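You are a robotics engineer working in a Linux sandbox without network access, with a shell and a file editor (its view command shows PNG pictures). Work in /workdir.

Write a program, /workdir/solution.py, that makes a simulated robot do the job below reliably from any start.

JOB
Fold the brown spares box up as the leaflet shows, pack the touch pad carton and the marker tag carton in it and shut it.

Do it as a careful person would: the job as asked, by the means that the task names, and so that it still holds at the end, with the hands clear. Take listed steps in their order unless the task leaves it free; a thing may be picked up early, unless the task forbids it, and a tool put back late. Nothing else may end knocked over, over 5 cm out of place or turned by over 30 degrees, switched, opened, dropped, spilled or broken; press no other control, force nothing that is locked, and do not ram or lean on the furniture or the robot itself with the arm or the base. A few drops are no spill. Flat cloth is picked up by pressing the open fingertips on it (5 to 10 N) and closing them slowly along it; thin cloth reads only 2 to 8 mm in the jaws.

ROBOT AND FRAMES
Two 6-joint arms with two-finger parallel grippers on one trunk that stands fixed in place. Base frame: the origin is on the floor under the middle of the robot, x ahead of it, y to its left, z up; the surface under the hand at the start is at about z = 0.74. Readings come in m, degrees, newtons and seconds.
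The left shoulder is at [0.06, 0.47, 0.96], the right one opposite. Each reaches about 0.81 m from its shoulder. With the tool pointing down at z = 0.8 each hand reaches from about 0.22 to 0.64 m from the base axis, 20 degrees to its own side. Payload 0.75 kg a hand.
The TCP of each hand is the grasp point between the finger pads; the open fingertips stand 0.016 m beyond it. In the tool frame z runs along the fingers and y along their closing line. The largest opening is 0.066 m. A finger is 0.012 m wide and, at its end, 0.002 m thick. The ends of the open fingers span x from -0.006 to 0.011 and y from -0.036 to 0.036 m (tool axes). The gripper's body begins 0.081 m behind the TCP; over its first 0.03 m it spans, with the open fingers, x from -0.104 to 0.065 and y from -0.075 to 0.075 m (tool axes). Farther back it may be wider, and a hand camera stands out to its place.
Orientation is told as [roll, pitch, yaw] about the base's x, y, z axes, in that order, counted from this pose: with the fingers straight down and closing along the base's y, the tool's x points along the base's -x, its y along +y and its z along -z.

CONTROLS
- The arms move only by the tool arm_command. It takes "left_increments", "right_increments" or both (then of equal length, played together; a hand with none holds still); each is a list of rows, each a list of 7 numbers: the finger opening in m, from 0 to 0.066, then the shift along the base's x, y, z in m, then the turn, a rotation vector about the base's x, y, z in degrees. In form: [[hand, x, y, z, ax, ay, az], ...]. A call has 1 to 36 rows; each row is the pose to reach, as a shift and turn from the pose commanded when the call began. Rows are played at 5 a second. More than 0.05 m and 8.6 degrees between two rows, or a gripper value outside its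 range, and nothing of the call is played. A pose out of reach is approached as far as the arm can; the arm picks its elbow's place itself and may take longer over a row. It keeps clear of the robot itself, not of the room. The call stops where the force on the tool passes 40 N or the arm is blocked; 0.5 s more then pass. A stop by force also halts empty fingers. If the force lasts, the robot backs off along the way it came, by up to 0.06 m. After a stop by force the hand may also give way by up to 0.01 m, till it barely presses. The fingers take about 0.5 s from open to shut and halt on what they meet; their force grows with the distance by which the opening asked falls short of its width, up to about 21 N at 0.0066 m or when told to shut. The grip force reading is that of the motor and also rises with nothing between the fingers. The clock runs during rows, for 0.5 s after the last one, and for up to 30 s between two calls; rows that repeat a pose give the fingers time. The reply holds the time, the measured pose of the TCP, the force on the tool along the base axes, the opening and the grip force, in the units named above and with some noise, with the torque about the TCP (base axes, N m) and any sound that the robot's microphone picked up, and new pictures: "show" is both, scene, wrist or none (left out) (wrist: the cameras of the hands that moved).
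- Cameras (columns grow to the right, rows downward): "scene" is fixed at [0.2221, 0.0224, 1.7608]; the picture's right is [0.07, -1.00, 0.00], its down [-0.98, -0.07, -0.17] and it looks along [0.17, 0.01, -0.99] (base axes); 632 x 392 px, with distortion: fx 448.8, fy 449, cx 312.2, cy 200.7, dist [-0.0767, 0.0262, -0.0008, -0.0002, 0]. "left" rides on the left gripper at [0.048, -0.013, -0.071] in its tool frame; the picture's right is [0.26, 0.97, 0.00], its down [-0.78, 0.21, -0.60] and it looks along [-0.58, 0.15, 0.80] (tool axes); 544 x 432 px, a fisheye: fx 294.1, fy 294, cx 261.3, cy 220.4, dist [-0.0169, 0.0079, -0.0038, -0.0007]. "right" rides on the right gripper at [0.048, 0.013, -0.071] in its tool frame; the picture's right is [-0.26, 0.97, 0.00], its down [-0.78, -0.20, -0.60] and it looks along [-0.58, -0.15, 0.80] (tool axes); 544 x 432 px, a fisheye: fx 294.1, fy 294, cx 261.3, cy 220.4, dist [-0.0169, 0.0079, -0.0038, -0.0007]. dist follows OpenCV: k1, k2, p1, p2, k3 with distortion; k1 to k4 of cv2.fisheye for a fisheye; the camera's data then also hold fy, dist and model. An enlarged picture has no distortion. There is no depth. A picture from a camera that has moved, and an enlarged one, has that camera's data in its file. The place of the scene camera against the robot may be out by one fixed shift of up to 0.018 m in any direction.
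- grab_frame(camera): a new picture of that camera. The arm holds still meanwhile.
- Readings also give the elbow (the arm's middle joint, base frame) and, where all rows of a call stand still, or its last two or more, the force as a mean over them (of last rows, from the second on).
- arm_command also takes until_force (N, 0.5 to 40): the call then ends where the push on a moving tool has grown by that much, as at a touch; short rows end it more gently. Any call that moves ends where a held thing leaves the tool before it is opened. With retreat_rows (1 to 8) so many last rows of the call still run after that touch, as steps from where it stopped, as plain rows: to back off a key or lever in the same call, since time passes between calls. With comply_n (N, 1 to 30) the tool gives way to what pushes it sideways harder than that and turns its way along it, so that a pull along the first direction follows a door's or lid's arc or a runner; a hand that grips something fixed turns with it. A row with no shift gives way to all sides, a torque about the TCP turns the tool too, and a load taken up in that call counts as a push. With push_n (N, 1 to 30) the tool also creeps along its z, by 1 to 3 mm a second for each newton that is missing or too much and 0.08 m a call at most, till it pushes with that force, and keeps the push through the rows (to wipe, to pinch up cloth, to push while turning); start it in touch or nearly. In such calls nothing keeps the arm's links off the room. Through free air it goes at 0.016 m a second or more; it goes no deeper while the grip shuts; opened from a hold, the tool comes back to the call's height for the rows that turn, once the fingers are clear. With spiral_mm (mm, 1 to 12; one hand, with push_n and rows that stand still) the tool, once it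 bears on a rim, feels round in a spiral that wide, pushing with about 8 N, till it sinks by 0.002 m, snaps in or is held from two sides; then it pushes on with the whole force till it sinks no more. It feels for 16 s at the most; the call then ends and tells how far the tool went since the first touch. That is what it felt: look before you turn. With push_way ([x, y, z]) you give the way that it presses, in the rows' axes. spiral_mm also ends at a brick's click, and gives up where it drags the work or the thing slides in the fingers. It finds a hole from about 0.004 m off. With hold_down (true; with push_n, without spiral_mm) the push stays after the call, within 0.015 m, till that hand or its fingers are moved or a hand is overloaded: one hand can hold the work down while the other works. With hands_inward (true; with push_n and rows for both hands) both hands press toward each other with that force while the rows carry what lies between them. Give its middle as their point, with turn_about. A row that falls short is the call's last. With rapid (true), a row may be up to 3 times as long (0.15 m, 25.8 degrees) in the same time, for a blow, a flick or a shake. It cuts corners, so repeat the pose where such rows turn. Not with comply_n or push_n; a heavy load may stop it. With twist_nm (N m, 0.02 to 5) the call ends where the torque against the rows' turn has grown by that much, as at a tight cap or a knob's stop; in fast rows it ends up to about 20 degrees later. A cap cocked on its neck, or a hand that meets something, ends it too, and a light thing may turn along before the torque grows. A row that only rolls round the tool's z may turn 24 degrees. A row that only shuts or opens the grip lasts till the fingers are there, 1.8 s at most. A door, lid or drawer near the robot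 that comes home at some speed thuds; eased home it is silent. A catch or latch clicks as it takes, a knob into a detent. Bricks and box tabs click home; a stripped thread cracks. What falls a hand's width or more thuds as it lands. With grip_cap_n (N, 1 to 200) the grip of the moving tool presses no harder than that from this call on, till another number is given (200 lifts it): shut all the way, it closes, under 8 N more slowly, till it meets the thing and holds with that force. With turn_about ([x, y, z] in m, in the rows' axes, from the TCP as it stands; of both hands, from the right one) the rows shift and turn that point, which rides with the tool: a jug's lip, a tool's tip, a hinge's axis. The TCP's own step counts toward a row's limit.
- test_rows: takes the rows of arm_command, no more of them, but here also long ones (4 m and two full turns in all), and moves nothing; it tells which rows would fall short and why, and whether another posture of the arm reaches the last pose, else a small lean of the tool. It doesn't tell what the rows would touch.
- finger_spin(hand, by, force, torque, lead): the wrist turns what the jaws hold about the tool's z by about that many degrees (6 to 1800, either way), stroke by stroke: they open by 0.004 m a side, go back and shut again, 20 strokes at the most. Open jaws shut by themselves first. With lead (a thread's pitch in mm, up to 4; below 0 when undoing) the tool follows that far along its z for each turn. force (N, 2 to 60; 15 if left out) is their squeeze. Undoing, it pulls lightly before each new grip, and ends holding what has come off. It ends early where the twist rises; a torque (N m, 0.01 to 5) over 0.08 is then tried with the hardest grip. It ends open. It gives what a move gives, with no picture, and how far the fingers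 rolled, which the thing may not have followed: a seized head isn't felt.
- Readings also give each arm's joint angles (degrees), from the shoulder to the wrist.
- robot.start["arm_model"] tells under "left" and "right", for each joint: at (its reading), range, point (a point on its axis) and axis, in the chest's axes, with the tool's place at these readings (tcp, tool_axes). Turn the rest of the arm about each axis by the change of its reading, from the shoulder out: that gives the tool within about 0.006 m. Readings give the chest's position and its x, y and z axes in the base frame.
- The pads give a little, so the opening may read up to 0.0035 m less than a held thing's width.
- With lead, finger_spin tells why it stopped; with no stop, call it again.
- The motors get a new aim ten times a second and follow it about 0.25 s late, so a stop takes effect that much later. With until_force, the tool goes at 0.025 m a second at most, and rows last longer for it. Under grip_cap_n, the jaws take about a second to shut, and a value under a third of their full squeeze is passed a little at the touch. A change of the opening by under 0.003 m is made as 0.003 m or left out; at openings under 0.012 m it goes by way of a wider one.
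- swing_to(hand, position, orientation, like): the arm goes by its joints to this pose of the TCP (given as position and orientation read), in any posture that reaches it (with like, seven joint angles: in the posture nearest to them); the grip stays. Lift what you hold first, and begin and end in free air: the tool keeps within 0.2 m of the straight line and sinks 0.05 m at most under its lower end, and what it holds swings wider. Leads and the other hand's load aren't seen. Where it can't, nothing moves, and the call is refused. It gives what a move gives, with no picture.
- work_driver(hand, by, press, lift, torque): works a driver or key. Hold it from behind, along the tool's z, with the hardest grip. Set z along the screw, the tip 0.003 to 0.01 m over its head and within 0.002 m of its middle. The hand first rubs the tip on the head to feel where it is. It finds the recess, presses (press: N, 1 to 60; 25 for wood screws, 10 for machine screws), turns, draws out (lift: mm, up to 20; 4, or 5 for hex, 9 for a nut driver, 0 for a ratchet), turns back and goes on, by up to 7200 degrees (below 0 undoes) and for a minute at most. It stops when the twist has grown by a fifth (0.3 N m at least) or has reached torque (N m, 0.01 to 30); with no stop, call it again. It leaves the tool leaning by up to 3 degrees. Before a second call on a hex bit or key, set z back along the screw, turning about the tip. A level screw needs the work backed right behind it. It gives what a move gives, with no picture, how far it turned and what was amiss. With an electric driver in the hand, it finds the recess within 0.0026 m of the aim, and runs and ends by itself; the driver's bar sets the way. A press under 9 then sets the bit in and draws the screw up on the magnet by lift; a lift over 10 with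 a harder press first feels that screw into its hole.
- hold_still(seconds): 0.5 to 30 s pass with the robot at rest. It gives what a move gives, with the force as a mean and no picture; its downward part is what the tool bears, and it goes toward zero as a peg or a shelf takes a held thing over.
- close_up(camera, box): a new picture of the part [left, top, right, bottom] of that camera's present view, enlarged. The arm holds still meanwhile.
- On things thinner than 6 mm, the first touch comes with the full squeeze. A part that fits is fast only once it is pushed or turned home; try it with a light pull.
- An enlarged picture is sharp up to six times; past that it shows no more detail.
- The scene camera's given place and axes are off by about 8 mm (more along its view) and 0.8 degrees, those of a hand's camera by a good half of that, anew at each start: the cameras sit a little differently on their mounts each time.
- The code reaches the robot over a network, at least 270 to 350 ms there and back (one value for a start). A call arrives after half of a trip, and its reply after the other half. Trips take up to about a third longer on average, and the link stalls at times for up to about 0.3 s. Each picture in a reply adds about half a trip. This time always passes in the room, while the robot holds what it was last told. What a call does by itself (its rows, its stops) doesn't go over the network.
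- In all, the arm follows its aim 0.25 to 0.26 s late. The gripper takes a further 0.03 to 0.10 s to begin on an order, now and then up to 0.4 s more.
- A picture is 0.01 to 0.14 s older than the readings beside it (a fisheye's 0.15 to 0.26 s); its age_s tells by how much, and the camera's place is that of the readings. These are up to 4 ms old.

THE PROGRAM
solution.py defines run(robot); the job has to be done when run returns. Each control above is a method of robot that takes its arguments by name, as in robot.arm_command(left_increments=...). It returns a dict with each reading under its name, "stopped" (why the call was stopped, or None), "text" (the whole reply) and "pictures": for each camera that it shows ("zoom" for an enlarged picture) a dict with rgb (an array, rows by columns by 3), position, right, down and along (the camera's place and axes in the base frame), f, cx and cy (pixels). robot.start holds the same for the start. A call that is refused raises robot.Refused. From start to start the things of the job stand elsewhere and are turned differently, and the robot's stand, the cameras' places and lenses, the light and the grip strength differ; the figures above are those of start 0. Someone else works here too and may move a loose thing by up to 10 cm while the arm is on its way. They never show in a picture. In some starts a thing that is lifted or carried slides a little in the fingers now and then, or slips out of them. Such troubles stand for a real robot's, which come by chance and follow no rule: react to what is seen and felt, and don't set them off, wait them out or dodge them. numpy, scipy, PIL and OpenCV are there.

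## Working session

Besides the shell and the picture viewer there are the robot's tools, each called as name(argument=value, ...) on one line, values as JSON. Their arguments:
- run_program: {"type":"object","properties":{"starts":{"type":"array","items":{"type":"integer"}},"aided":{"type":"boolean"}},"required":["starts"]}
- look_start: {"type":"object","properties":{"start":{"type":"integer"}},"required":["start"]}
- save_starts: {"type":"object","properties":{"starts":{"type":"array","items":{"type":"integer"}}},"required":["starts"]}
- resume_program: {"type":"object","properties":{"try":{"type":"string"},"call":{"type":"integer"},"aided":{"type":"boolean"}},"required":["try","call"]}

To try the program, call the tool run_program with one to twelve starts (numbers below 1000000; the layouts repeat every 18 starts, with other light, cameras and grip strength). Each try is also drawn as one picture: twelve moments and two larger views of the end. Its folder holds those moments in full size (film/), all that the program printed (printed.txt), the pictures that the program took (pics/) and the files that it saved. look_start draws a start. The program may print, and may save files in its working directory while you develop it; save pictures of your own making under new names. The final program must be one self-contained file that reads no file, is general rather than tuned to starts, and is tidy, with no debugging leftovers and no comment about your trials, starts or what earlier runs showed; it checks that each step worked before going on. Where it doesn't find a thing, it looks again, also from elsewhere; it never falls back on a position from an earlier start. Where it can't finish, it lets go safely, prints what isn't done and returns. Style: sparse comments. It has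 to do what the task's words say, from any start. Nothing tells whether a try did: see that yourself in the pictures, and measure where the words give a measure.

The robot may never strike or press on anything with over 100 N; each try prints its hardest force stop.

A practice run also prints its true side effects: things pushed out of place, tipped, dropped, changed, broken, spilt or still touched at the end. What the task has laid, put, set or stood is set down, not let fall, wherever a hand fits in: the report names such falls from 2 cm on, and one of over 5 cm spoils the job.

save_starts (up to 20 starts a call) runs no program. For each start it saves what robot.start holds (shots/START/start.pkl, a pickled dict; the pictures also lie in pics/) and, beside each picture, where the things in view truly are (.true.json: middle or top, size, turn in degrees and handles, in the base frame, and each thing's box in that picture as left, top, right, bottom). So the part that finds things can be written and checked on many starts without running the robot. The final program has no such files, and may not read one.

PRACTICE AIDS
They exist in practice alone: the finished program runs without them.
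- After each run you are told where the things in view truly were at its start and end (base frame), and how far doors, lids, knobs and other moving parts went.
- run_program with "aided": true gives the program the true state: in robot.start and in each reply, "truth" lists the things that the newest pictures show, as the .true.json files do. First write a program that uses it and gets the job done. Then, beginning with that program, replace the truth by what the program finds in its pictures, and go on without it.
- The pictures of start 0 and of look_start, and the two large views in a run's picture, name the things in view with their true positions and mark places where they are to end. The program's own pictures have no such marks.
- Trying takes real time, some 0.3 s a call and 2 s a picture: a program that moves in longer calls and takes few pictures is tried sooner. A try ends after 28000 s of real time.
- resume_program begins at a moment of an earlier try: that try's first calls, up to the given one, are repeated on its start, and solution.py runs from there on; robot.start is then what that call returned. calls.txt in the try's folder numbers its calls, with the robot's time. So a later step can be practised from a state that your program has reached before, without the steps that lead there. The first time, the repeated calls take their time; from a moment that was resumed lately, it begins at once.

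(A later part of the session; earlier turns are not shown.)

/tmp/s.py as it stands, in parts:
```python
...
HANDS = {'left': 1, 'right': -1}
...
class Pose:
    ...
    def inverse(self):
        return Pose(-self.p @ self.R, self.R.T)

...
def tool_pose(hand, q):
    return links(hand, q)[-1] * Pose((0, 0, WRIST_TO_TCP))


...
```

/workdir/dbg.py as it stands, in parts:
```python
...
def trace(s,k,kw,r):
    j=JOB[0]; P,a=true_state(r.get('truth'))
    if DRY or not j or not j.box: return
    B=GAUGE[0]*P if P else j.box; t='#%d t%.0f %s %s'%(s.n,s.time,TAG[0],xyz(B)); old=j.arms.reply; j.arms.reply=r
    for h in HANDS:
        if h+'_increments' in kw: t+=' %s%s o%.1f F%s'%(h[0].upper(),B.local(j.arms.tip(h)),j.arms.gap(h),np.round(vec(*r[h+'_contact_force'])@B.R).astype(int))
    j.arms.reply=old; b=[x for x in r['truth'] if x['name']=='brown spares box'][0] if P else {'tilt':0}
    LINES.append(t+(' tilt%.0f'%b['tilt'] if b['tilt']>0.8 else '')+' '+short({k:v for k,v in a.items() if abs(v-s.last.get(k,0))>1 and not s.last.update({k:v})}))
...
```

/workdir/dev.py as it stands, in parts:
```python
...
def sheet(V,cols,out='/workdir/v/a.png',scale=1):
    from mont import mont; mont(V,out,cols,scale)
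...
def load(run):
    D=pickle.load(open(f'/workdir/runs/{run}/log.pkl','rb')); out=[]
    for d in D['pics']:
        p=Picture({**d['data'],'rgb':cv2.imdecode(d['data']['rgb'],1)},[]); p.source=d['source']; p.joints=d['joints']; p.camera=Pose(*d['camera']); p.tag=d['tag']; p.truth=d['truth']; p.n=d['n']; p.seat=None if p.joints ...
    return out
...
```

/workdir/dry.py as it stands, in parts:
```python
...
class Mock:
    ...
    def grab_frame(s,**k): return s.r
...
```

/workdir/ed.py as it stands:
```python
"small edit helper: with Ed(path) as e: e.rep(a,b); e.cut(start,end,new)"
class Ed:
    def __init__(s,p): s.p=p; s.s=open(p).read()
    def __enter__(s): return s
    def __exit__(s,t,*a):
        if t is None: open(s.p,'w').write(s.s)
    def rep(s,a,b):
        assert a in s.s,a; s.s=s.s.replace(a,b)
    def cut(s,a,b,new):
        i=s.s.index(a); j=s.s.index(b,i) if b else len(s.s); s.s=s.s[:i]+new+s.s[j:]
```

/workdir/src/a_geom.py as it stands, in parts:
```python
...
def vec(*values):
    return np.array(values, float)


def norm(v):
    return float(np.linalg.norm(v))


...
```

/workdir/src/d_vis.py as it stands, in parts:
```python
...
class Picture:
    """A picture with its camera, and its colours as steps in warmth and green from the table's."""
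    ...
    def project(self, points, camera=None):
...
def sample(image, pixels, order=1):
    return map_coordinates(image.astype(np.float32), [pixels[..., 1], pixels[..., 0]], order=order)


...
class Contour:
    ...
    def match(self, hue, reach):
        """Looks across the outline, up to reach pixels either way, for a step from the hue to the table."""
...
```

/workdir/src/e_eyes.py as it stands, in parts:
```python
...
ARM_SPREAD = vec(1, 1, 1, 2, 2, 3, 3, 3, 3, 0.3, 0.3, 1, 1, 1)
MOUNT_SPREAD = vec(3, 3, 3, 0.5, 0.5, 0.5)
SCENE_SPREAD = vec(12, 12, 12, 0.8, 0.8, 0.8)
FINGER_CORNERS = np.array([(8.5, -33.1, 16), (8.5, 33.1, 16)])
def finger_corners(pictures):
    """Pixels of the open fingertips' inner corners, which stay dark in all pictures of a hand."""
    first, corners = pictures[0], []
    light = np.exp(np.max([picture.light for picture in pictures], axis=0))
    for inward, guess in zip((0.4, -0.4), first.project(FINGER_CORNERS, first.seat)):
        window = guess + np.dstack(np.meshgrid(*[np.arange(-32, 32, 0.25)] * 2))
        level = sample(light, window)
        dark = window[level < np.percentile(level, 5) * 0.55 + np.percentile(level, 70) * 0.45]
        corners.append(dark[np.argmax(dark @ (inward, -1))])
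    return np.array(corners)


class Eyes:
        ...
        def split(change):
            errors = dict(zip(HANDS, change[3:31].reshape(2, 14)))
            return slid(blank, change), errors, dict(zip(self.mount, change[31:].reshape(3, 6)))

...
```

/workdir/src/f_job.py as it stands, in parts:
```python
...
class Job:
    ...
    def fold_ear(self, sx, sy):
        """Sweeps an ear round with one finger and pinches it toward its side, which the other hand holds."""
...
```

```bash
cd /workdir; grep -v "^--" runs/070_start105/trace.txt | sed -n 1,42p | cut -c1-190; python - <<'E'
import pickle,numpy as np,glob
np.set_printoptions(precision=1,suppress=True,linewidth=200)
for r in sorted(glob.glob('runs/070_*')):
    S=pickle.load(open(r+'/log.pkl','rb'))['states']['1']
    print(r[-3:],S['error']['left'],S['error']['right'],S['gauge'][0])
E
```

```text
#14 t72 move_home [501.2   6.2  -6.2] L[-61.8 269.3  98.1] o0.0 F[-9  2  2] R[   0.3 -160.9   91. ] o0.0 F[-8 -7  2] 
#15 t77 move_home [501.2   6.3  -6.2] L[ -8.1 295.8  88.4] o0.0 F[-9  3  2] R[  8.3 -24.3  87.6] o0.0 F[-10 -13   1] 
#16 t82 move_home [454.7  23.3  -0.4] L[-12.6 295.9   5. ] o0.0 F[11 -4  7] R[-21.1 -21.9  -7.7] o0.0 F[ 9 10 -3] 
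#17 t87 move_home [397.2  43.4   5.6] L[-18.6 297.6  92.1] o0.0 F[ 0  0 -6] R[-26.3 -21.   92. ] o0.0 F[ 0  0 -7] 
#18 t90 move_home. [397.2  43.4   5.6] L[-42.  327.4 308.8] o65.9 F[ 1 -2 -4] R[ -97.2 -244.9  248. ] o65.9 F[8 5 2] 
== move_home #19 [396.8  43.5   5.7] 
#20 t96 move_home [397.2  43.4   5.6] L[  8.5 294.2  88.8] o0.0 F[0 0 4] R[-10.5 -22.4  87.6] o0.0 F[ -9 -10   1] 
#21 t102 move_home [412.5  28.6   0.8] L[  7.4 295.4  91.2] o0.0 F[ 0  0 -7] R[-28.4 -24.5  93.5] o0.0 F[ 0  0 -6] 
#22 t105 move_home. [412.6  28.5   0.8] L[-84.8 337.3 309.9] o65.9 F[ 1 -1 -6] R[ -91.4 -236.7  248.6] o65.9 F[9 6 1] 
== move_home #23 [412.   28.8   0.8] 
#24 t110 move_home [412.6  28.6   0.8] L[  0.4 295.6  88.6] o0.0 F[ 2 -1  4] R[ -2.9 -24.2  88.6] o0.0 F[ -7 -11   2] 
#25 t116 move_home [399.5  38.4   2.2] L[ -2.9 296.7  91.7] o0.0 F[ 1  0 -6] R[-19.9 -22.   92.2] o0.0 F[ 0  1 -7] 
#26 t119 move_home. [399.5  38.5   2.2] L[-64.1 330.5 308.5] o65.9 F[ 1  0 -4] R[ -85.  -245.3  247.7] o65.9 F[9 5 1] 
== move_home #27 [398.9  38.6   2.2] 
#28 t127 fold_side+1 [399.4  38.4   2.2] L[105.2  67.3  59.1] o65.9 F[ 2 -2  3] R[110.3 -62.   61.8] o58.0 F[3 2 4] 
#29 t130 fold_side+1 [399.4  38.4   2.1] L[105.6  67.7   3. ] o64.4 F[-1 -1 24] R[107.3 -65.7  -6.5] o57.2 F[-1 -2 15] 
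#30 t132 fold_side+1 [399.8  38.8   2. ] L[106.   67.9   2.8] o59.4 F[14 -9 16] 
#31 t137 fold_side+1 [399.8  38.8   2.1] L[96.8 67.3  5.1] o40.7 F[-1  3 22] 
#32 t141 fold_side+1 [397.2  36.3   4.2] L[ 99.9  67.2 113.7] o65.5 F[ 2 -1 -6] R[108.3 -88.5 114.6] o65.9 F[ 1  0 -6] 
#33 t146 fold_side+1. [397.3  36.2   4.2] L[-45.7 336.3 309.3] o65.5 F[ 9 -2  2] R[ -87.4 -236.8  247.7] o65.9 F[9 4 2] 
== fold_side+1 #34 [396.8  36.3   4.2] Fs=-3
#35 t153 move_home [397.2  36.3   4.2] L[  6.2 296.2  88.7] o0.0 F[0 0 5] R[ -8.3 -23.3  87.6] o0.0 F[-7 -9  3] 
#36 t159 move_home [416.9  31.6   1.9] L[  5.8 297.2  91.9] o0.0 F[ 1  0 -7] R[-32.4 -20.5  92.2] o0.0 F[ 0  0 -6] 
#37 t162 move_home. [417.   31.6   1.9] L[-82.7 335.6 309.2] o65.9 F[ 1 -1 -5] R[-100.8 -237.5  247.6] o65.9 F[9 5 1] 
== move_home #38 [416.4  31.7   1.9] Fs=-3
#39 t169 fold_side+1 [417.   31.6   1.9] L[-81.8 360.6 352.7] o65.9 F[-6  0 -6] R[-102.1 -262.6  289.5] o65.9 F[ 1  1 -5] 
#40 t170 fold_side+1. [417.   31.6   1.9] L[-61.  333.3 310.3] o65.9 F[1 1 4] R[ -79.7 -242.8  248.5] o65.9 F[1 0 4] 
== fold_side+1 #41 [416.5  31.7   1.9] Fs=-3
#42 t178 move_home [416.9  31.7   1.9] L[  2.7 294.4  88.7] o0.0 F[0 0 4] R[ -5.8 -23.7  87.7] o0.0 F[ -7 -11   2] 
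#43 t184 move_home [402.7  36.2   2.6] L[ -1.3 296.7  92. ] o0.0 F[ 0  0 -6] R[-26.4 -22.9  92.7] o0.0 F[ 0  0 -6] 
#44 t187 move_home. [402.7  36.3   2.6] L[-65.6 332.6 308.7] o65.9 F[ 1 -2 -6] R[ -89.4 -242.4  247.8] o65.9 F[9 5 1] 
== move_home #45 [402.1  36.4   2.7] Fs=-3
#46 t196 fold_side+1 [402.6  36.3   2.6] L[105.1  68.1  59.3] o65.9 F[ 1 -2  2] R[109.5 -62.6  60.5] o58.0 F[-5 -4  3] 
#47 t200 fold_side+1 [402.5  36.3   2.6] L[105.7  69.    3.2] o64.4 F[-6  5 23] R[107.1 -65.4  -6.2] o57.6 F[ 1  1 15] 
#48 t202 fold_side+1 [402.9  36.7   2.4] L[107.1  69.3   2.7] o59.4 F[ 7 -3 21] 
#49 t206 fold_side+1 [402.9  36.7   2.6] L[98.2 68.6  5.1] o41.0 F[ 4 -1 22] 
#50 t210 fold_side+1 [401.3  32.2   4.8] L[100.1  68.6 114.6] o65.9 F[ 1 -2 -6] R[107.  -86.7 113.7] o65.9 F[ 1  1 -6] 
#51 t215 fold_side+1. [401.5  32.2   4.8] L[-42.5 338.8 309.3] o65.9 F[ 8 -2  2] R[ -89.6 -234.   247.8] o65.9 F[10  4  3] 
== fold_side+1 #52 [401.1  32.3   4.9] Fs=-3
#53 t222 move_home [401.4  32.3   4.8] L[  7.4 295.2  88.3] o0.0 F[ 1 -1  4] R[ -7.6 -23.1  87.7] o0.0 F[-7 -8  2] 
#54 t228 move_home [423.6  34.3   3. ] L[  5.4 297.   92.2] o0.0 F[ 0  0 -6] R[-43.4 -18.9  92.5] o0.0 F[ 0  1 -7] 
#55 t231 move_home. [423.6  34.4   3. ] L[-82.4 336.3 310.2] o65.9 F[ 2 -1 -3] R[-112.1 -239.5  248. ] o65.9 F[9 5 2] 
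101 [ 0.3  0.2 -0.2  1.4 -2.8 -1.  -0.3  0.3  0.5 -0.2 -0.2 -0.9 -0.1  0.5] [-0.3  0.2 -0.2 -1.4  0.3 -4.2 -0.2 -0.2  0.7 -0.1 -0.1  3.1 -1.3  5.2] [ 5.2 -1.7  0. ]
103 [ 0.3  0.5 -0.2 -2.2 -0.6 -0.9  1.1 -0.8  1.   0.  -0.4  0.9  0.2  0.4] [ 1.   0.3 -0.9 -1.7 -1.4  1.2 -0.5  0.8 -0.2 -0.   0.3 -0.3 -0.  -1.9] [7.  2.8 0. ]
105 [-1.7 -0.2 -0.2  5.9 -1.   1.4 -0.3  4.   0.7 -0.4  0.2  1.5 -0.9 -0.4] [-1.1 -0.3 -0.6  2.6  0.6 -7.   0.6 -3.6 -1.1  0.2  0.5 -0.4 -9.7 14.3] [ 3.1 -0.4  0. ]
106 [ 0.2  0.1 -0.3  0.4 -0.5  5.6 -0.2 -0.   0.7 -0.   0.1  0.2  0.5 -0.6] [-0.6 -0.3 -0.2  0.2  2.2 -0.4  1.7 -0.2  0.1  0.1  0.5  0.1 -0.4 -1.5] [0.2 1.  0. ]
108 [ 0.   0.4  0.6 -0.5  0.2 -0.8  1.1 -1.   2.3 -0.1 -0.6 -0.2  0.5  0.2] [ 0.5 -0.5  0.5 -0.8 -0.6 -1.8  0.5  0.1 -0.1 -0.4 -0.   0.5  0.6 -0.7] [-1.  -0.6  0. ]
109 [-1.5  0.4 -0.4  4.6  0.5  2.2  0.7  3.3  0.6 -0.4 -0.1 -0.7 -0.6 -0.7] [-0.3 -0.6 -0.1  1.6 -0.7  2.3 -1.2 -3.1 -1.6 -0.   0.3  0.7  1.4 -0.7] [ 0.6 -0.4  0. ]
```

```bash
cd /workdir; rm -f v/a.png; cat > /tmp/f.py <<'E'
exec(open('/workdir/dev.py').read())
V=[]
for r in ('070_start105','070_start101','070_start103'):
    P=[p for p in load(r) if p.tag=='cal']
    print(r,[p.source[0] for p in P])
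    own=[p for p in P if p.source=='right'][:8]
    c=finger_corners(own); g=own[0].project(FINGER_CORNERS,own[0].seat); print(c-g)
    light=np.exp(np.max([p.light for p in own],axis=0))
    v=cv2.cvtColor(np.clip(light,0,255).astype(np.uint8),cv2.COLOR_GRAY2BGR)
    for q in c: cv2.circle(v,tuple(q.round().astype(int)),2,(0,0,255),-1)
    for q in g: cv2.circle(v,tuple(q.round().astype(int)),2,(0,255,0),-1)
    V+=[v,cv2.cvtColor(own[0].data['rgb'],cv2.COLOR_RGB2BGR)]
sheet(V[::2]+V[1::2],3,scale=0.9)
E
python /tmp/f.py
```

```text
070_start105 ['s', 's', 'l', 'r', 'l', 'r', 'l', 'r', 'l', 'r', 'l', 'r', 'l', 'r', 'l', 'r', 'l', 'r']
[[ 13.  -10.5]
 [-32.  -32. ]]
070_start101 ['s', 's', 'l', 'r', 'l', 'r', 'l', 'r', 'l', 'r', 'l', 'r', 'l', 'r', 'l', 'r', 'l', 'r']
[[ 14.8 -12. ]
 [ 11.  -32. ]]
070_start103 ['s', 's', 'l', 'r', 'l', 'r', 'l', 'r', 'l', 'r', 'l', 'r', 'l', 'r', 'l', 'r', 'l', 'r']
[[  5.2  16.5]
 [-18.2  21.2]]
```

View /workdir/v/a.png

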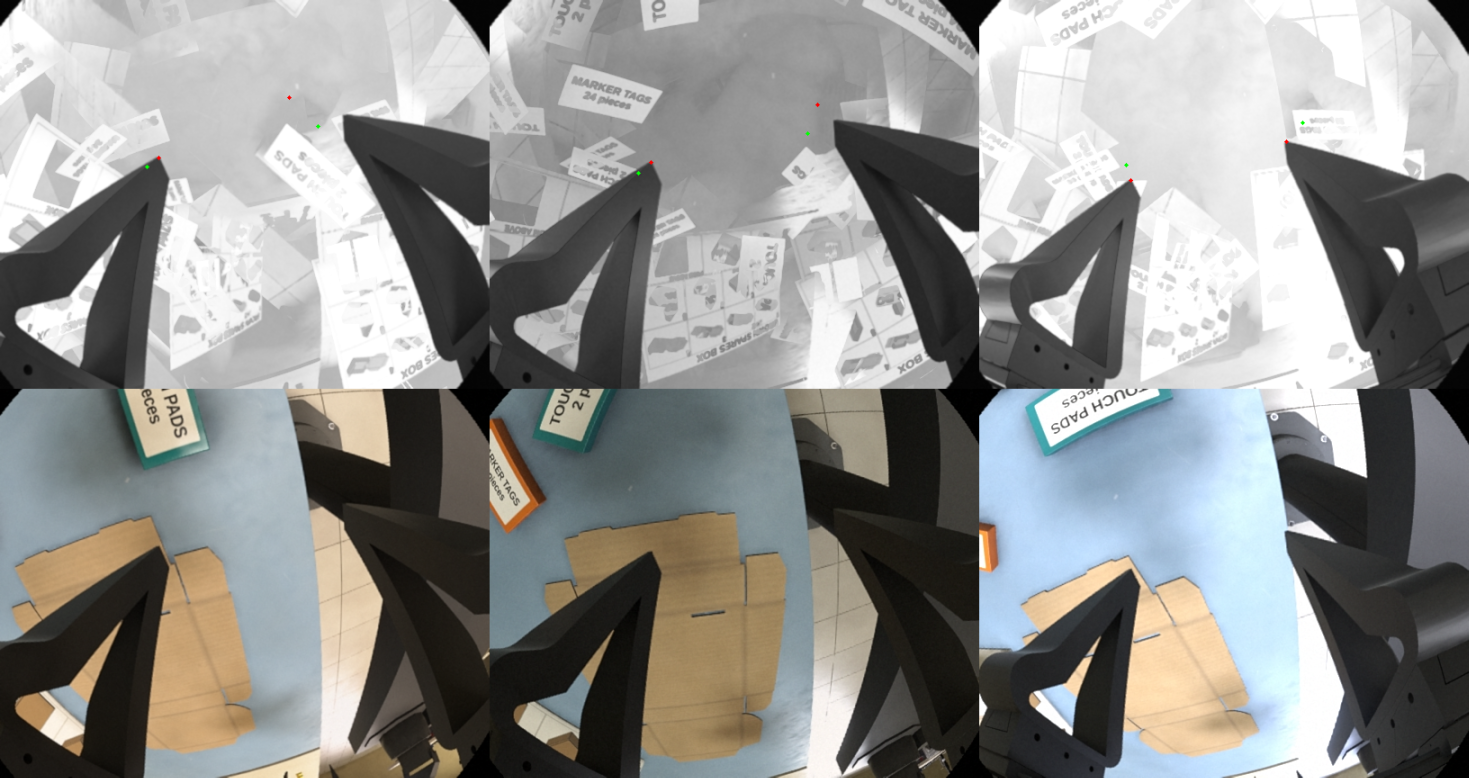

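```bash
cd /workdir; grep close_up runs/069_start103/calls.txt | tr '\n' ';'; echo; grep close_up runs/069_start101/calls.txt | tr '\n' ';'; echo; cat > solution.py <<'E'
def run(robot):
    for cam in ('scene','left','right'):
        r=robot.grab_frame(camera=cam)
        print(cam,[(t['name'][17:],t.get('now')) for t in r['truth'] if 'now' in t])
E
cat runs/069_start103/pics/007_right.json; ls runs | tail -60 | tr '\n' ' '
```

```text
5 7.3 s close_up;18 75.8 s close_up;29 114.8 s close_up;39 150.5 s close_up;50 190.4 s close_up;61 228.3 s close_up;69 265.4 s close_up;77 302.7 s close_up;85 339.4 s close_up;93 377.1 s close_up;106 424.3 s close_up;119 473.7 s close_up;132 524.9 s close_up;145 575.2 s close_up;158 626.0 s close_up;171 676.2 s close_up;184 726.3 s close_up;
5 7.5 s close_up;18 74.8 s close_up;22 88.8 s close_up;26 103.0 s close_up;37 140.6 s close_up;47 176.6 s close_up;58 216.2 s close_up;68 254.3 s close_up;76 291.2 s close_up;84 328.5 s close_up;92 365.6 s close_up;100 403.1 s close_up;104 419.3 s close_up;112 456.4 s close_up;120 493.7 s close_up;128 530.7 s close_up;145 582.2 s close_up;158 630.9 s close_up;171 680.9 s close_up;184 730.1 s close_up;197 780.2 s close_up;210 832.0 s close_up;223 881.9 s close_up;
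{"position": [0.3429, -0.2452, 0.9644], "right": [-0.9518, 0.2574, 0.1671], "down": [0.3066, 0.7743, 0.5537], "along": [0.0132, 0.5781, -0.8158], "f": 294.1, "cx": 261.3, "cy": 220.4, "fy": 294.0, "dist": [-0.0169, 0.0079, -0.0038, -0.0007], "model": "fisheye", "age_s": 0.205}050_start9 051_start9 052_start5 053_start5 054_start5 055_start10 055_start3 055_start7 056_start0 056_start14 056_start17 056_start2 056_start5 056_start9 057_start17 058_start17 059_start17 060_start14 061_start19 061_start22 061_start24 061_start26 061_start29 061_start30 061_start31 061_start33 061_start34 061_start35 062_start30 063_start30 064_start30 065_start36 065_start38 065_start39 065_start41 065_start43 065_start45 065_start46 065_start48 065_start50 065_start53 066_start48 067_start48 068_start48 069_start100 069_start101 069_start102 069_start103 069_start104 069_start105 069_start106 069_start107 069_start108 069_start109 070_start101 070_start103 070_start105 070_start106 070_start108 070_start109 
```

resume_program(try="069_start103", call=106, aided=true)

```text
start 103: the program ran to its end; ended at 426 s after 3 calls; force stops 0; side effects: none; picture: runs/071_start103/film.png
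truly, at the start (base frame, m): brown spares box middle [0.488, 0.042, 0.741], turned 3.0 degrees; touch pad carton middle [0.387, -0.303, 0.749], turned -89.0 degrees; brown spares box inside top [0.488, 0.044, 0.743], turned 3.0 degrees; marker tag carton middle [0.598, -0.253, 0.749], turned 56.0 degrees; brown spares box left side middle [0.377, 0.037, 0.741], turned to 0.0 degrees (shut 90.0, open 0.0); brown spares box left back ear middle [0.372, 0.152, 0.741], turned to 0.0 degrees (shut 90.0, open 0.0); brown spares box left front ear middle [0.383, -0.08, 0.741], turned to -0.0 degrees (shut 90.0, open 0.0); brown spares box back wall middle [0.482, 0.158, 0.741], turned to -0.0 degrees (shut 90.0, open 0.0); brown spares box inner wall middle [0.496, -0.128, 0.741], turned to 0.0 degrees (shut 90.0, open 0.0); brown spares box wall top middle [0.494, -0.101, 0.741], turned to -0.0 degrees (shut 90.0, open 0.0); brown spares box left lid wing middle [0.376, 0.267, 0.741], turned to 0.0 degrees (shut 90.0, open 0.0); brown spares box front wall middle [0.493, -0.074, 0.741], turned to -0.0 degrees (shut 90.0, open 0.0); brown spares box lid middle [0.477, 0.268, 0.741], turned to 0.0 degrees (shut 90.0, open 0.0); tennis ball middle [0.471, -0.422, 0.777], turned -122.0 degrees; brown spares box right side middle [0.598, 0.047, 0.741], turned to 0.0 degrees (shut 90.0, open 0.0); brown spares box right back ear middle [0.593, 0.162, 0.741], turned to 0.0 degrees (shut 90.0, open 0.0)
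truly, at the end (base frame, m): brown spares box middle [0.405, 0.041, 0.741], turned 1.0 degrees; touch pad carton middle [0.387, -0.303, 0.749], turned -89.0 degrees; brown spares box inside top [0.405, 0.042, 0.743], turned 1.0 degrees; marker tag carton middle [0.598, -0.253, 0.749], turned 56.0 degrees; brown spares box wall top middle [0.406, -0.048, 0.79], turned to 81.8 degrees (shut 90.0, open 0.0); brown spares box front wall middle [0.406, -0.051, 0.766], turned to 89.5 degrees (shut 90.0, open 0.0); brown spares box inner wall middle [0.406, -0.044, 0.767], turned to 97.3 degrees (shut 90.0, open 0.0); brown spares box lid flap middle [0.4, 0.373, 0.742], turned to 0.1 degrees (shut 90.0, open 0.0); tennis ball middle [0.471, -0.422, 0.777], turned -122.0 degrees; brown spares box left lid wing middle [0.301, 0.269, 0.742], turned to 0.2 degrees (shut 90.0, open 0.0); brown spares box left side middle [0.318, 0.04, 0.766], turned to 90.2 degrees (shut 90.0, open 0.0); brown spares box lid middle [0.402, 0.267, 0.742], turned to -0.2 degrees (shut 90.0, open 0.0); small black dish middle [0.471, -0.422, 0.75], turned -122.0 degrees; brown spares box right lid wing middle [0.502, 0.272, 0.742], turned to 0.1 degrees (shut 90.0, open 0.0); brown spares box right side middle [0.492, 0.042, 0.766], turned to 88.9 degrees (shut 90.0, open 0.0); brown spares box left back ear middle [0.344, 0.132, 0.765], turned to 82.2 degrees (shut 90.0, open 0.0)
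truly, parts that move: brown spares box left side turns from 90 (shut) to 0 (open) degrees: 0 at the start, 0 to 154.1 on the way, 90.2 at the end; brown spares box left back ear turns from 90 (shut) to 0 (open) degrees: 0 at the start, -56.4 to 157.2 on the way, 82.2 at the end; brown spares box left front ear turns from 90 (shut) to 0 (open) degrees: -0 at the start, -56.4 to 153 on the way, 89.6 at the end; brown spares box back wall turns from 90 (shut) to 0 (open) degrees: -0 at the start, -0 to 12 on the way, 0.2 at the end; brown spares box inner wall turns from 90 (shut) to 0 (open) degrees: 0 at the start, 0 to 109.1 on the way, 97.3 at the end; brown spares box wall top turns from 90 (shut) to 0 (open) degrees: -0 at the start, -0 to 97.6 on the way, 81.8 at the end; brown spares box left lid wing turns from 90 (shut) to 0 (open) degrees: 0 at the start, 0 to 0.2 on the way, 0.2 at the end; brown spares box front wall turns from 90 (shut) to 0 (open) degrees: -0 at the start, -0 to 89.9 on the way, 89.5 at the end
scene [('wall top', 81.8), ('left front ear', 89.6), ('front wall', 89.5), ('inner wall', 97.3), ('right front ear', 89.6), ('lid flap', 0.1), ('left lid wing', 0.2), ('left side', 90.2), ('lid', -0.2), ('right lid wing', 0.1)]
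left [('wall top', 81.8), ('left front ear', 89.6), ('front wall', 89.5), ('inner wall', 97.3), ('right front ear', 89.6), ('lid flap', 0.1), ('left lid wing', 0.2), ('left side', 90.2), ('lid', -0.2), ('right lid wing', 0.1)]
right [('wall top', 81.8), ('front wall', 89.5), ('inner wall', 97.3), ('lid flap', 0.1), ('left lid wing', 0.2), ('left side', 90.2), ('lid', -0.2), ('right lid wing', 0.1), ('right side', 88.9), ('left back ear', 82.2)]
```

```bash
cd /workdir; cat > /tmp/f.py <<'E'
exec(open('/workdir/dev.py').read())
def new_corners(pictures):
    first, corners = pictures[0], []
    light = np.max([picture.light for picture in pictures], axis=0)
    for inward, corner in zip((0.4, -0.4), first.project(FINGER_CORNERS, first.seat)):
        for image, reach in ((light, 72), (np.exp(light), 20)):
            window = corner + np.dstack(np.meshgrid(*[np.linspace(-reach, reach, 161)] * 2))
            level = sample(image, window)
            dark = window[level < np.percentile(level, 2) * 0.55 + np.percentile(level, 60) * 0.45]
            corner = dark[np.argmax(dark @ (inward, -1))]
        corners.append(corner)
    return np.array(corners)
for r in sorted(glob.glob('runs/06[15]_*')+glob.glob('runs/070_*')+glob.glob('runs/05[56]_*')):
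    D=pickle.load(open(r+'/log.pkl','rb')); o=r[5:]
    for h in HANDS:
        own=[]
        for d in D['pics']:
            if d['tag']=='cal' and d['source']==h and len(own)<8:
                p=Picture({**d['data'],'rgb':cv2.imdecode(d['data']['rgb'],1)},[]); p.seat=tool_pose(h,d['joints']).inverse()*p.given; own.append(p)
        g=own[0].project(FINGER_CORNERS,own[0].seat); c=new_corners(own); S=D['states']['1']
        o+=' | %s d%4.1f m%s f%s'%((c-g).ravel().round().astype(int),abs(c-finger_corners(own)).max(),S['mount'][h][:3].round(1),S['error'][h][11:].round(1))
    print(o)
E
python /tmp/f.py
```

```text
055_start10 | [-2 -6  5 -2] d 0.2 m[-1.4  0.5  4.6] f[-0.2  0.6  0.5] | [14  1  2  3] d 0.2 m[-3.2  0.8 -7.5] f[ 1.2  0.  -0.9]
055_start3 | [-1  3 -3  4] d 0.4 m[ 0.4  0.2 -1.1] f[-0.1 -0.6 -0.2] | [  7   2 -17   7] d 0.1 m[  2.2  -0.3 -13.8] f[-0.4  1.4 -1.6]
055_start7 | [-2 16 -3 15] d 0.3 m[ 0.7 -5.5 -1.4] f[ 1.   0.1 -0.6] | [-8  4 -2  0] d 0.3 m[ 2.5 -1.   3.3] f[-0.5 -0.7 -0.3]
056_start0 | [ 6 -3  6  0] d 0.6 m[-2.3  0.3  0.2] f[-0.2  0.6 -0.3] | [-8  1 -7 -1] d 0.4 m[3.  0.2 0.7] f[ 0.1 -0.5 -0.3]
056_start14 | [-18   2  -4   3] d 0.5 m[ 3.1 -1.8  6.5] f[-0.  -0.6  0.8] | [-3 -1 11 -5] d 0.2 m[-0.9 -0.   7. ] f[-0.5  1.7  0.5]
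056_start17 | [ 1 -3 -1 -1] d 0.4 m[-0.2  0.9 -0.7] f[ 0.5 -0.8 -0.1] | [-1 -5 -3 -7] d 0.4 m[ 1.2  2.  -0.3] f[-0.4  1.  -0.4]
056_start2 | [ 3 -6 -6 -5] d 0.1 m[ 0.5  2.9 -4.2] f[ 0.5 -0.7  0.1] | [ -3  -9  11 -12] d 0.2 m[-1.4  2.   6.9] f[-0.9  0.8 -0.2]
056_start5 | [ 8 13 10 15] d 0.3 m[-2.6 -4.6  1.1] f[ 0.5 -0.1 -0.5] | [10  1 11  3] d 0.7 m[-4.3 -0.5 -0.4] f[-0.5  0.4 -1.2]
056_start9 | [-3 -4  0 -2] d 0.4 m[0.5 1.  1.6] f[-0.5  0.2 -0.4] | [  1  -8  15 -11] d 0.2 m[-3.1  1.3  6.8] f[ 0.6  0.4 -0.6]
061_start19 | [ 4 -6 -2 -6] d 0.1 m[-0.9  2.1 -3.4] f[ 0.4  0.3 -0.5] | [ 0 -4 -2 -5] d 0.4 m[ 0.8  1.  -0.9] f[ 0.3 -0.5 -0.3]
061_start22 | [-2 -9  1 -5] d 0.5 m[0.6 2.  2.9] f[-0.3  0.7 -0. ] | [ -2  -7 -12  -7] d 0.3 m[ 2.6  3.2 -4.4] f[ 0.5 -0.1 -0.5]
061_start24 | [ 1  8 -4  8] d 0.2 m[ 1.3 -1.9 -3.1] f[-0.4  0.6 -0.3] | [ 6 -2 11 -2] d 0.4 m[-3.4  1.1  2.1] f[ 1.1  0.2 -0.1]
061_start26 | [3 6 7 9] d 0.2 m[-2.  -2.9  2.5] f[-0.6 -0.8 -0.1] | [ 9 -6 17 -7] d 0.2 m[-3.5  1.4  3.8] f[-0.1  1.1 -0.2]
061_start29 | [  1  12 -19   5] d 0.2 m[  2.4  -0.8 -12.2] f[ 0.2  0.2 -1. ] | [ -4  -7 -20  -7] d 0.5 m[ 5.3  3.6 -8.6] f[ 0.8  0.2 -1.9]
061_start30 | [12 12  8 12] d 0.4 m[-4.  -3.9 -2.3] f[ 0.3  0.4 -0.3] | [-10  -6  -5  -9] d 0.4 m[3.1 2.1 2.4] f[ 0.5  0.  -1.3]
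061_start31 | [ 9  8 -9  7] d 0.5 m[ 0.  -0.2 -9.5] f[ 0.1 -1.1 -0.3] | [ 4  4 20 -2] d 0.4 m[-4.1 -1.4  7.7] f[0.4 1.2 0.2]
061_start33 | [ -8 -12  -8 -13] d 0.3 m[2.8 4.8 0.5] f[-0.1  0.9  0. ] | [ -1  -9   2 -12] d 0.2 m[-0.3  3.2  1.3] f[ 1.3 -0.2 -0.8]
061_start34 | [-11   8 -14   6] d 0.1 m[ 4.1 -1.2 -2.3] f[-0.6 -0.9 -0.1] | [2 2 7 0] d 0.3 m[-1.4 -0.5  1.6] f[ 0.   1.5 -0.8]
061_start35 | [ 9  2 -4 -1] d 0.4 m[-1.5  0.9 -7.2] f[ 0.6 -0.6 -0.6] | [  1 -13  -5 -13] d 0.6 m[ 1.6  4.1 -2.7] f[-0.9  0.8 -0.7]
065_start36 | [9 5 0 4] d 0.2 m[-1.6 -0.8 -5.1] f[-0.3  0.8 -0.4] | [ 5  0  1 -2] d 0.8 m[-1.1  0.8 -2.1] f[ 1.  -0.4 -0.2]
065_start38 | [-11   3  -7   4] d 0.3 m[ 2.8 -1.5  1.1] f[ 0.6  0.6 -0.2] | [4 7 2 8] d 0.5 m[-1.4 -2.  -2.3] f[ 0.3 -0.  -1.1]
065_start39 | [10 -4  5 -3] d 0.3 m[-2.7  1.3 -2.1] f[ 0.4 -1.   0.1] | [  1  -1 -10   1] d 0.4 m[ 1.3  1.8 -5.6] f[-0.7  1.4 -0.9]
065_start41 | [ 6 -4 12  0] d 0.4 m[-3.5  0.4  3.5] f[0.5 0.3 0. ] | [ 0 11 -7 13] d 0.3 m[ 1.8 -3.5 -4.1] f[-0.2 -0.8 -0.4]
065_start43 | [14  1 13  3] d 0.5 m[-4.8 -1.1  0. ] f[ 0.9  0.4 -0.1] | [-1  0 18 -5] d 0.4 m[-2.7 -0.6  8.8] f[-0.6 -0.3 -0.1]
065_start45 | [14  2  6  1] d 0.3 m[-3.8  0.5 -4.4] f[ 0.2 -0.6 -0.6] | [-8  1 -5  0] d 0.2 m[ 2.3 -1.1  1.2] f[-0.5  1.4 -1. ]
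065_start46 | [-14   3   5   7] d 0.5 m[ 0.7 -2.7  8.7] f[-0.1  0.2  0.1] | [-12   2 -15  -1] d 0.8 m[ 4.5 -0.3 -0.3] f[-0.2  0.4 -0.7]
065_start48 | [  1   3 -18  -2] d 0.2 m[  4.    2.5 -11.1] f[ 0.2 -0.9 -0.2] | [ 8  3 11  4] d 0.6 m[-3.1 -1.5  0.4] f[ 0.1  1.8 -0.8]
065_start50 | [-12  13  -4  14] d 0.5 m[ 2.8 -5.2  3.2] f[-0.4  0.   0.2] | [-10  -7  -8 -11] d 2.2 m[2.5 2.5 3.1] f[1.  1.5 0. ]
065_start53 | [ -5 -16  11 -12] d 0.4 m[-1.9  2.2  8.4] f[-0.2  0.8  0.5] | [10 13 -5 18] d 0.3 m[-0.4 -3.4 -9.9] f[ 0.8 -0.2 -1.1]
070_start101 | [-3 -7 -1 -7] d 0.3 m[0.5 2.1 1.3] f[-0.9 -0.1  0.5] | [ 15 -12  30 -14] d19.4 m[-1.7  6.6  3.7] f[ 3.1 -1.3  5.2]
070_start103 | [  3 -11   0  -8] d 0.4 m[-0.5  2.8 -1.2] f[0.9 0.2 0.4] | [  6  17 -18  22] d 0.4 m[  1.9  -4.1 -13.6] f[-0.3 -0.  -1.9]
070_start105 | [  3  13 -12   9] d 0.5 m[ 1.4 -1.6 -9.7] f[ 1.5 -0.9 -0.4] | [ 13 -11  29 -12] d61.4 m[ 8.7  9.2 -6.5] f[-0.4 -9.7 14.3]
070_start106 | [  5   4 -11   2] d 0.2 m[ 1.8  1.9 -8.7] f[ 0.2  0.5 -0.6] | [-2 -3 -3 -2] d 0.4 m[ 0.8  0.3 -1.9] f[ 0.1 -0.4 -1.5]
070_start108 | [13 -7 18 -3] d 0.5 m[-5.8 -0.   4.2] f[-0.2  0.5  0.2] | [-3  2 -6  2] d 0.9 m[ 0.9 -1.1 -2.4] f[ 0.5  0.6 -0.7]
070_start109 | [19  4  2  2] d 0.3 m[-4.5  0.7 -8. ] f[-0.7 -0.6 -0.7] | [12  1  1  2] d 0.6 m[-2.6  1.2 -6.2] f[ 0.7  1.4 -0.7]
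```

```bash
cd /workdir; cat > /tmp/e.py <<'E'
from ed import Ed
with Ed('src/e_eyes.py') as e:
    e.rep("MOUNT_SPREAD = vec(3, 3, 3,","MOUNT_SPREAD = vec(3, 3, 6,")
    e.rep("""    light = np.exp(np.max([picture.light for picture in pictures], axis=0))
    for inward, guess in zip((0.4, -0.4), first.project(FINGER_CORNERS, first.seat)):
        window = guess + np.dstack(np.meshgrid(*[np.arange(-32, 32, 0.25)] * 2))
        level = sample(light, window)
        dark = window[level < np.percentile(level, 5) * 0.55 + np.percentile(level, 70) * 0.45]
        corners.append(dark[np.argmax(dark @ (inward, -1))])
""","""    light = np.max([picture.light for picture in pictures], axis=0)
    for inward, corner in zip((0.4, -0.4), first.project(FINGER_CORNERS, first.seat)):
        for image, reach in ((light, 72), (np.exp(light), 20)):
            window = corner + np.dstack(np.meshgrid(*[np.linspace(-reach, reach, 161)] * 2))
            level = sample(image, window)
            dark = window[level < np.percentile(level, 2) * 0.55 + np.percentile(level, 60) * 0.45]
            corner = dark[np.argmax(dark @ (inward, -1))]
        corners.append(corner)
""")
E
PYTHONPATH=. python /tmp/e.py
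cat > /tmp/s.py <<'E'
import pickle,glob,numpy as np,re
for r in sorted(glob.glob('runs/06[15]_*')+glob.glob('runs/070_*')):
    D=pickle.load(open(r+'/log.pkl','rb')); o=r[5:]; P=D['pics']
    for i,d in enumerate(P):
        m=re.match(r'fold_ear([+-]1)([+-]1)\.',d['tag'])
        if m and d['source']=='scene' and i+1<len(P):
            k=('far' if m[1]=='+1' else 'near')+(' back' if m[2]=='+1' else ' front')+' ear'
            o+='  %s%s %5.1f/%3.0f'%(k[0].upper(),k.split()[1][0].upper(),d['angles'].get(k,0),P[i+1]['belief'][1][k])
    b=[i for i,d in enumerate(P) if d['tag']=='raise_back']
    if b: d=P[b[0]]; o+='  || '+' '.join('%.0f/%.0f'%(d['angles'].get(k,0),d['belief'][1][k]) for k in('far back ear','near back ear'))
    print(o)
E
python /tmp/s.py
```

```text
061_start19  FB  86.0/ 87  FF  91.7/ 90  NB  89.6/ 90  NF  89.4/ 88  || 86/88 87/90
061_start22  FB  89.3/ 90  FF  91.8/ 92  NB  90.9/ 91  NF  89.0/ 89  || 86/90 90/91
061_start24  FB  90.5/ 91  FF  91.1/ 91  NB  91.0/ 92  NF  89.6/ 90  || 87/91 91/92
061_start26  FB  91.6/ 93  FF  92.7/ 92  NB  89.7/ 90  NF  89.8/ 89  || 91/94 89/90
061_start29  FB  90.4/ 91  FF  90.1/ 89  NB  90.6/ 90  NF  88.6/ 87  || 88/91 90/90
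061_start30  FB  89.9/ 91  FF  92.0/ 91  NB  92.0/ 91  NF  90.2/ 89  || 88/91 86/91
061_start31  FB  92.5/ 92  FF  92.1/ 91  NB  90.9/ 88  NF  89.6/ 90  || 89/93 91/88
061_start33  FB  90.3/ 90  FF  91.0/ 91  NB  90.0/ 88  NF  89.0/ 89  || 90/91 90/88
061_start34  FB  91.2/ 91  FF  91.1/ 90  NB  89.2/ 90  NF  89.7/ 89  || 91/92 89/90
061_start35  FB  90.3/ 91  FF  91.9/ 90  NB  90.0/ 90  NF  90.6/ 89  || 90/92 88/90
065_start36  FB  90.1/ 91  FF  91.5/ 91  NB  91.5/ 92  NF  89.1/ 86  || 90/91 91/92
065_start38  FB  90.6/ 91  FF  91.9/ 91  NB  91.8/ 93  NF  90.9/ 88  || 90/92 91/93
065_start39  FB  91.5/ 94  FF  91.8/ 90  NB  89.6/ 90  NF  88.9/ 84  || 88/93 89/90
065_start41  FB  89.2/ 90  FF  91.6/ 91  NB  91.0/ 92  NF  89.8/ 89  || 89/91 89/92
065_start43  FB  89.3/ 91  FF  91.3/ 91  NB  93.2/ 92  NF  89.9/ 87  || 83/91 90/92
065_start45  FB  90.8/ 92  FF  91.8/ 91  NB  90.2/ 91  NF  90.2/ 88  || 87/92 90/91
065_start46  FB  90.0/ 90  FF  92.7/ 93  NB  90.0/ 92  NF  89.3/ 89  || 90/90 90/92
065_start48  FB  91.0/ 93  FF  92.6/ 92  NB  90.5/ 91  NF  89.8/ 90  || 88/93 90/91
065_start50  FB  91.3/ 92  FF  92.3/ 92  NB  89.5/ 90  NF  90.9/ 89  || 91/93 89/90
065_start53  FB  89.9/ 92  FF  91.0/ 90  NB  91.1/ 93  NF  89.8/ 89  || 89/93 91/93
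070_start101  FB  66.9/ 68  FB  96.5/ 98  FF  91.1/ 90  NB  95.8/ 99  NF  90.3/ 87  || 87/98 94/99
070_start103  FB  89.4/ 90  FF  91.6/ 92  NB  91.7/ 92  NF  89.1/ 89  || 89/91 90/92
070_start105
070_start106  FB  88.7/ 91  FF  91.1/ 90  NB  91.1/ 92  NF  90.1/ 86  || 89/91 91/92
070_start108  FB  90.2/ 92  FF  90.9/ 90  NB  92.2/ 93  NF  89.8/ 85  || 87/92 92/93
070_start109  FB  90.9/ 92  FF  92.6/ 91  NB  89.3/ 90  NF  90.1/ 87  || 90/93 89/90
```

```bash
cd /workdir; for r in 065_start43 061_start30 070_start108 061_start24; do echo $r; awk '/== fold_ear\+1\+1/{f=1} /== fold_front/{f=0} f' runs/$r/trace.txt | grep -E "FB=|NB=" | grep -v "fold_ear-1+1 \[.*NB=1[0-9][0-9]" | cut -c1-200; done
```

```text
065_start43
== fold_ear+1+1 #70 [392.2  43.5   2.3] FB=91
#76 t297 fold_ear+1-1 [392.6  45.    1.2] L[87.6 41.3 88.3] o30.1 F[ 0  0 -7] FB=83
#83 t332 fold_ear-1+1 [398.8  42.4  -1.3] L[-108.4  106.2   95.4] o65.8 F[-1  0 -7] NB=93
== fold_ear-1+1 #86 [397.7  41.7  -0.8] NB=92
#88 t353 fold_ear-1-1 [399.2  42.3  -0.8] L[-88.1  41.5   8.9] o2.1 F[-5  8 20] R[-120.6 -100.4   28. ] o0.0 F[0 2 4] NB=90
061_start30
== fold_ear+1+1 #74 [396.5  34.    1.9] FB=91
#80 t316 fold_ear+1-1 [395.2  34.6   0.5] L[91.2 42.7 89.1] o30.1 F[ 2 -2 -6] FB=88
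#87 t350 fold_ear-1+1 [400.3  34.1  -1.1] L[-104.9  105.5   95.8] o65.8 F[ 0 -1 -7] NB=92
== fold_ear-1+1 #90 [400.7  34.   -1. ] NB=91
#96 t390 fold_ear-1-1 [405.3  35.9   0.8] L[-94.5  43.4  88.6] o30.1 F[ 1  0 -7] NB=86
070_start108
== fold_ear+1+1 #73 [398.8  43.4  -0.2] FB=92
#79 t319 fold_ear+1-1 [398.6  44.3  -1.4] L[90.6 43.1 89.3] o29.8 F[ 2 -2 -6] FB=87
#86 t353 fold_ear-1+1 [403.5  42.   -3.9] L[-106.   105.5   96. ] o66.0 F[ 0 -1 -8] NB=92
== fold_ear-1+1 #89 [403.8  42.   -3.9] NB=93
061_start24
== fold_ear+1+1 #72 [403.2  22.7   1.4] FB=91
#78 t319 fold_ear+1-1 [402.5  23.5  -0.8] L[90.2 45.  88.4] o29.9 F[ 3 -2 -5] FB=87
#85 t354 fold_ear-1+1 [406.2  21.4  -2.9] L[-105.   105.7   95.7] o66.0 F[-1  0 -7] NB=91
== fold_ear-1+1 #88 [406.2  21.3  -2.7] NB=92
```

```bash
cd /workdir; for s in 100 102 106 108 109; do echo $s $(awk '/close_up/{printf "%d(%d)@%d ", $1, $1-p, $2; p=$1}' runs/069_start$s/calls.txt); done; grep -h "^==" runs/070_start109/trace.txt | cut -c1-30 | tr '\n' ';'
```

```text
100 5(5)@7 19(14)@83 23(4)@97 34(11)@135 44(10)@172 55(11)@211 66(11)@250 74(8)@289 82(8)@326 90(8)@364 98(8)@402 111(13)@450 124(13)@499 132(8)@547 140(8)@593 147(7)@626 150(3)@637 157(7)@673 160(3)@680 167(7)@719 172(5)@741 181(9)@768
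102 5(5)@7 18(13)@76 22(4)@90 33(11)@128 44(11)@165 55(11)@206 66(11)@245 74(8)@283 82(8)@319 90(8)@357 98(8)@394 111(13)@441 124(13)@490 132(8)@539 140(8)@585 147(7)@618 150(3)@629 157(7)@667 160(3)@674 168(8)@705 171(3)@713 178(7)@753 183(5)@773 192(9)@799
106 5(5)@8 18(13)@75 22(4)@90 33(11)@128 44(11)@166 55(11)@199 66(11)@239 77(11)@279 85(8)@317 93(8)@355 101(8)@392 109(8)@430 122(13)@477 128(6)@496 141(13)@547 149(8)@595 157(8)@641 164(7)@673 167(3)@683 175(8)@728 178(3)@736 185(7)@775 190(5)@795 199(9)@822
108 5(5)@7 18(13)@74 22(4)@87 33(11)@125 43(10)@162 56(13)@203 60(4)@218 71(11)@257 79(8)@294 87(8)@331 95(8)@368 103(8)@406 116(13)@454 129(13)@502 137(8)@550 145(8)@595 152(7)@628 155(3)@640 163(8)@685 166(3)@692 173(7)@731 178(5)@751 187(9)@776
109 5(5)@8 18(13)@77 22(4)@91 33(11)@129 40(7)@152 51(11)@189 62(11)@229 72(10)@268 80(8)@304 88(8)@342 96(8)@379 104(8)@417 117(13)@466 130(13)@515 138(8)@562 146(8)@608 153(7)@641 156(3)@651 164(8)@690 167(3)@697 174(7)@736 179(5)@758 188(9)@785
== move_home #18 [410.9  48.3 ;== move_home #22 [393.1  31.1 ;== fold_side+1 #33 [390.9  32.;== fold_side+1 #44 [387.4  30.;== fold_side-1 #55 [396.9  26.;== fold_side-1 #66 [396.3  28.;== fold_ear+1+1 #74 [393.1  27;== fold_ear+1-1 #82 [390.6  28;== fold_ear-1+1 #90 [392.9  25;== fold_ear-1-1 #98 [397.   29;== fold_front #111 [398.1  29.;== raise_back #124 [396.9  34.;== fold_wing+1 #132 [397.   35;== fold_wing-1 #140 [397.8  36;== fold_flap #147 [397.9  37.3;== pack #158 [401.4  36.    0.;== pack #168 [398.8  35.3   0.;== close_lid #182 [399.4  31.7;
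```

```bash
cd /workdir; cat > /tmp/F.py <<'E'
import re,glob,numpy as np,collections,sys
D=collections.defaultdict(list)
for f in sorted(sum((glob.glob('runs/%s_*/trace.txt'%k) for k in sys.argv[1:]),[])):
    i=0;fs=0
    for l in open(f):
        if l.startswith('--'): i=0; continue
        if l.startswith('== fold_side'): fs=1-fs if 's=1' in l or 's=2' in l or fs else 0
        m=re.match(r'#\d+ t\d+ (\S+)',l)
        if not m: continue
        i+=1
        for h,F in re.findall(r' ([LR])\[.*?F\[(.*?)\]',l):
            F=np.array(F.split(),float); D[m[1]+('b' if fs else ''),i,h].append((np.linalg.norm(F),*F))
for k,v in D.items():
    v=np.array(v)
    if v[:,0].max()>29: print(k,len(v),'mean %.0f max %.0f'%(v[:,0].mean(),v[:,0].max()),v[:,1:].mean(0).round(),v[v[:,0].argmax(),1:])
E
python /tmp/F.py 061 065 070
```

```text
('fold_side+1', 2, 'L') 29 mean 26 max 40 [-3.  2. 23.] [-23.  18.  28.]
('fold_side+1', 2, 'R') 29 mean 23 max 29 [-4. -4. 21.] [-11. -10.  25.]
('fold_side+1b', 2, 'R') 24 mean 33 max 39 [ -8. -12.  29.] [-11. -18.  33.]
('fold_side+1b', 3, 'R') 24 mean 30 max 35 [-5. -5. 29.] [-12. -14.  30.]
('fold_side+1b', 8, 'R') 24 mean 22 max 34 [-1. -2. 17.] [ -8. -10.  31.]
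('fold_side-1', 2, 'L') 26 mean 30 max 35 [-6. 10. 27.] [-10.  14.  31.]
('fold_side-1', 2, 'R') 26 mean 26 max 31 [-0. -1. 26.] [ 2.  2. 31.]
('fold_side-1', 3, 'R') 26 mean 29 max 38 [-8. -9. 26.] [-12. -16.  32.]
('fold_side-1', 4, 'R') 26 mean 27 max 32 [ -9. -11.  23.] [-11. -14.  26.]
('fold_side-1', 5, 'L') 26 mean 27 max 31 [-8.  8. 25.] [-7. 10. 29.]
('fold_side-1', 8, 'L') 25 mean 27 max 29 [-11.   9.  23.] [-12.  10.  25.]
('fold_side-1b', 2, 'L') 25 mean 29 max 35 [-8.  8. 26.] [-15.  14.  28.]
('fold_side-1b', 3, 'L') 25 mean 28 max 30 [ 2.  2. 27.] [-6.  7. 29.]
('fold_side-1b', 4, 'R') 25 mean 24 max 30 [-14. -10.  17.] [-16. -14.  21.]
('fold_side-1b', 8, 'L') 25 mean 21 max 29 [-1.  1. 17.] [-8.  8. 27.]
('fold_side+1b', 7, 'R') 8 mean 29 max 31 [-2. -3. 28.] [-5. -6. 30.]
```

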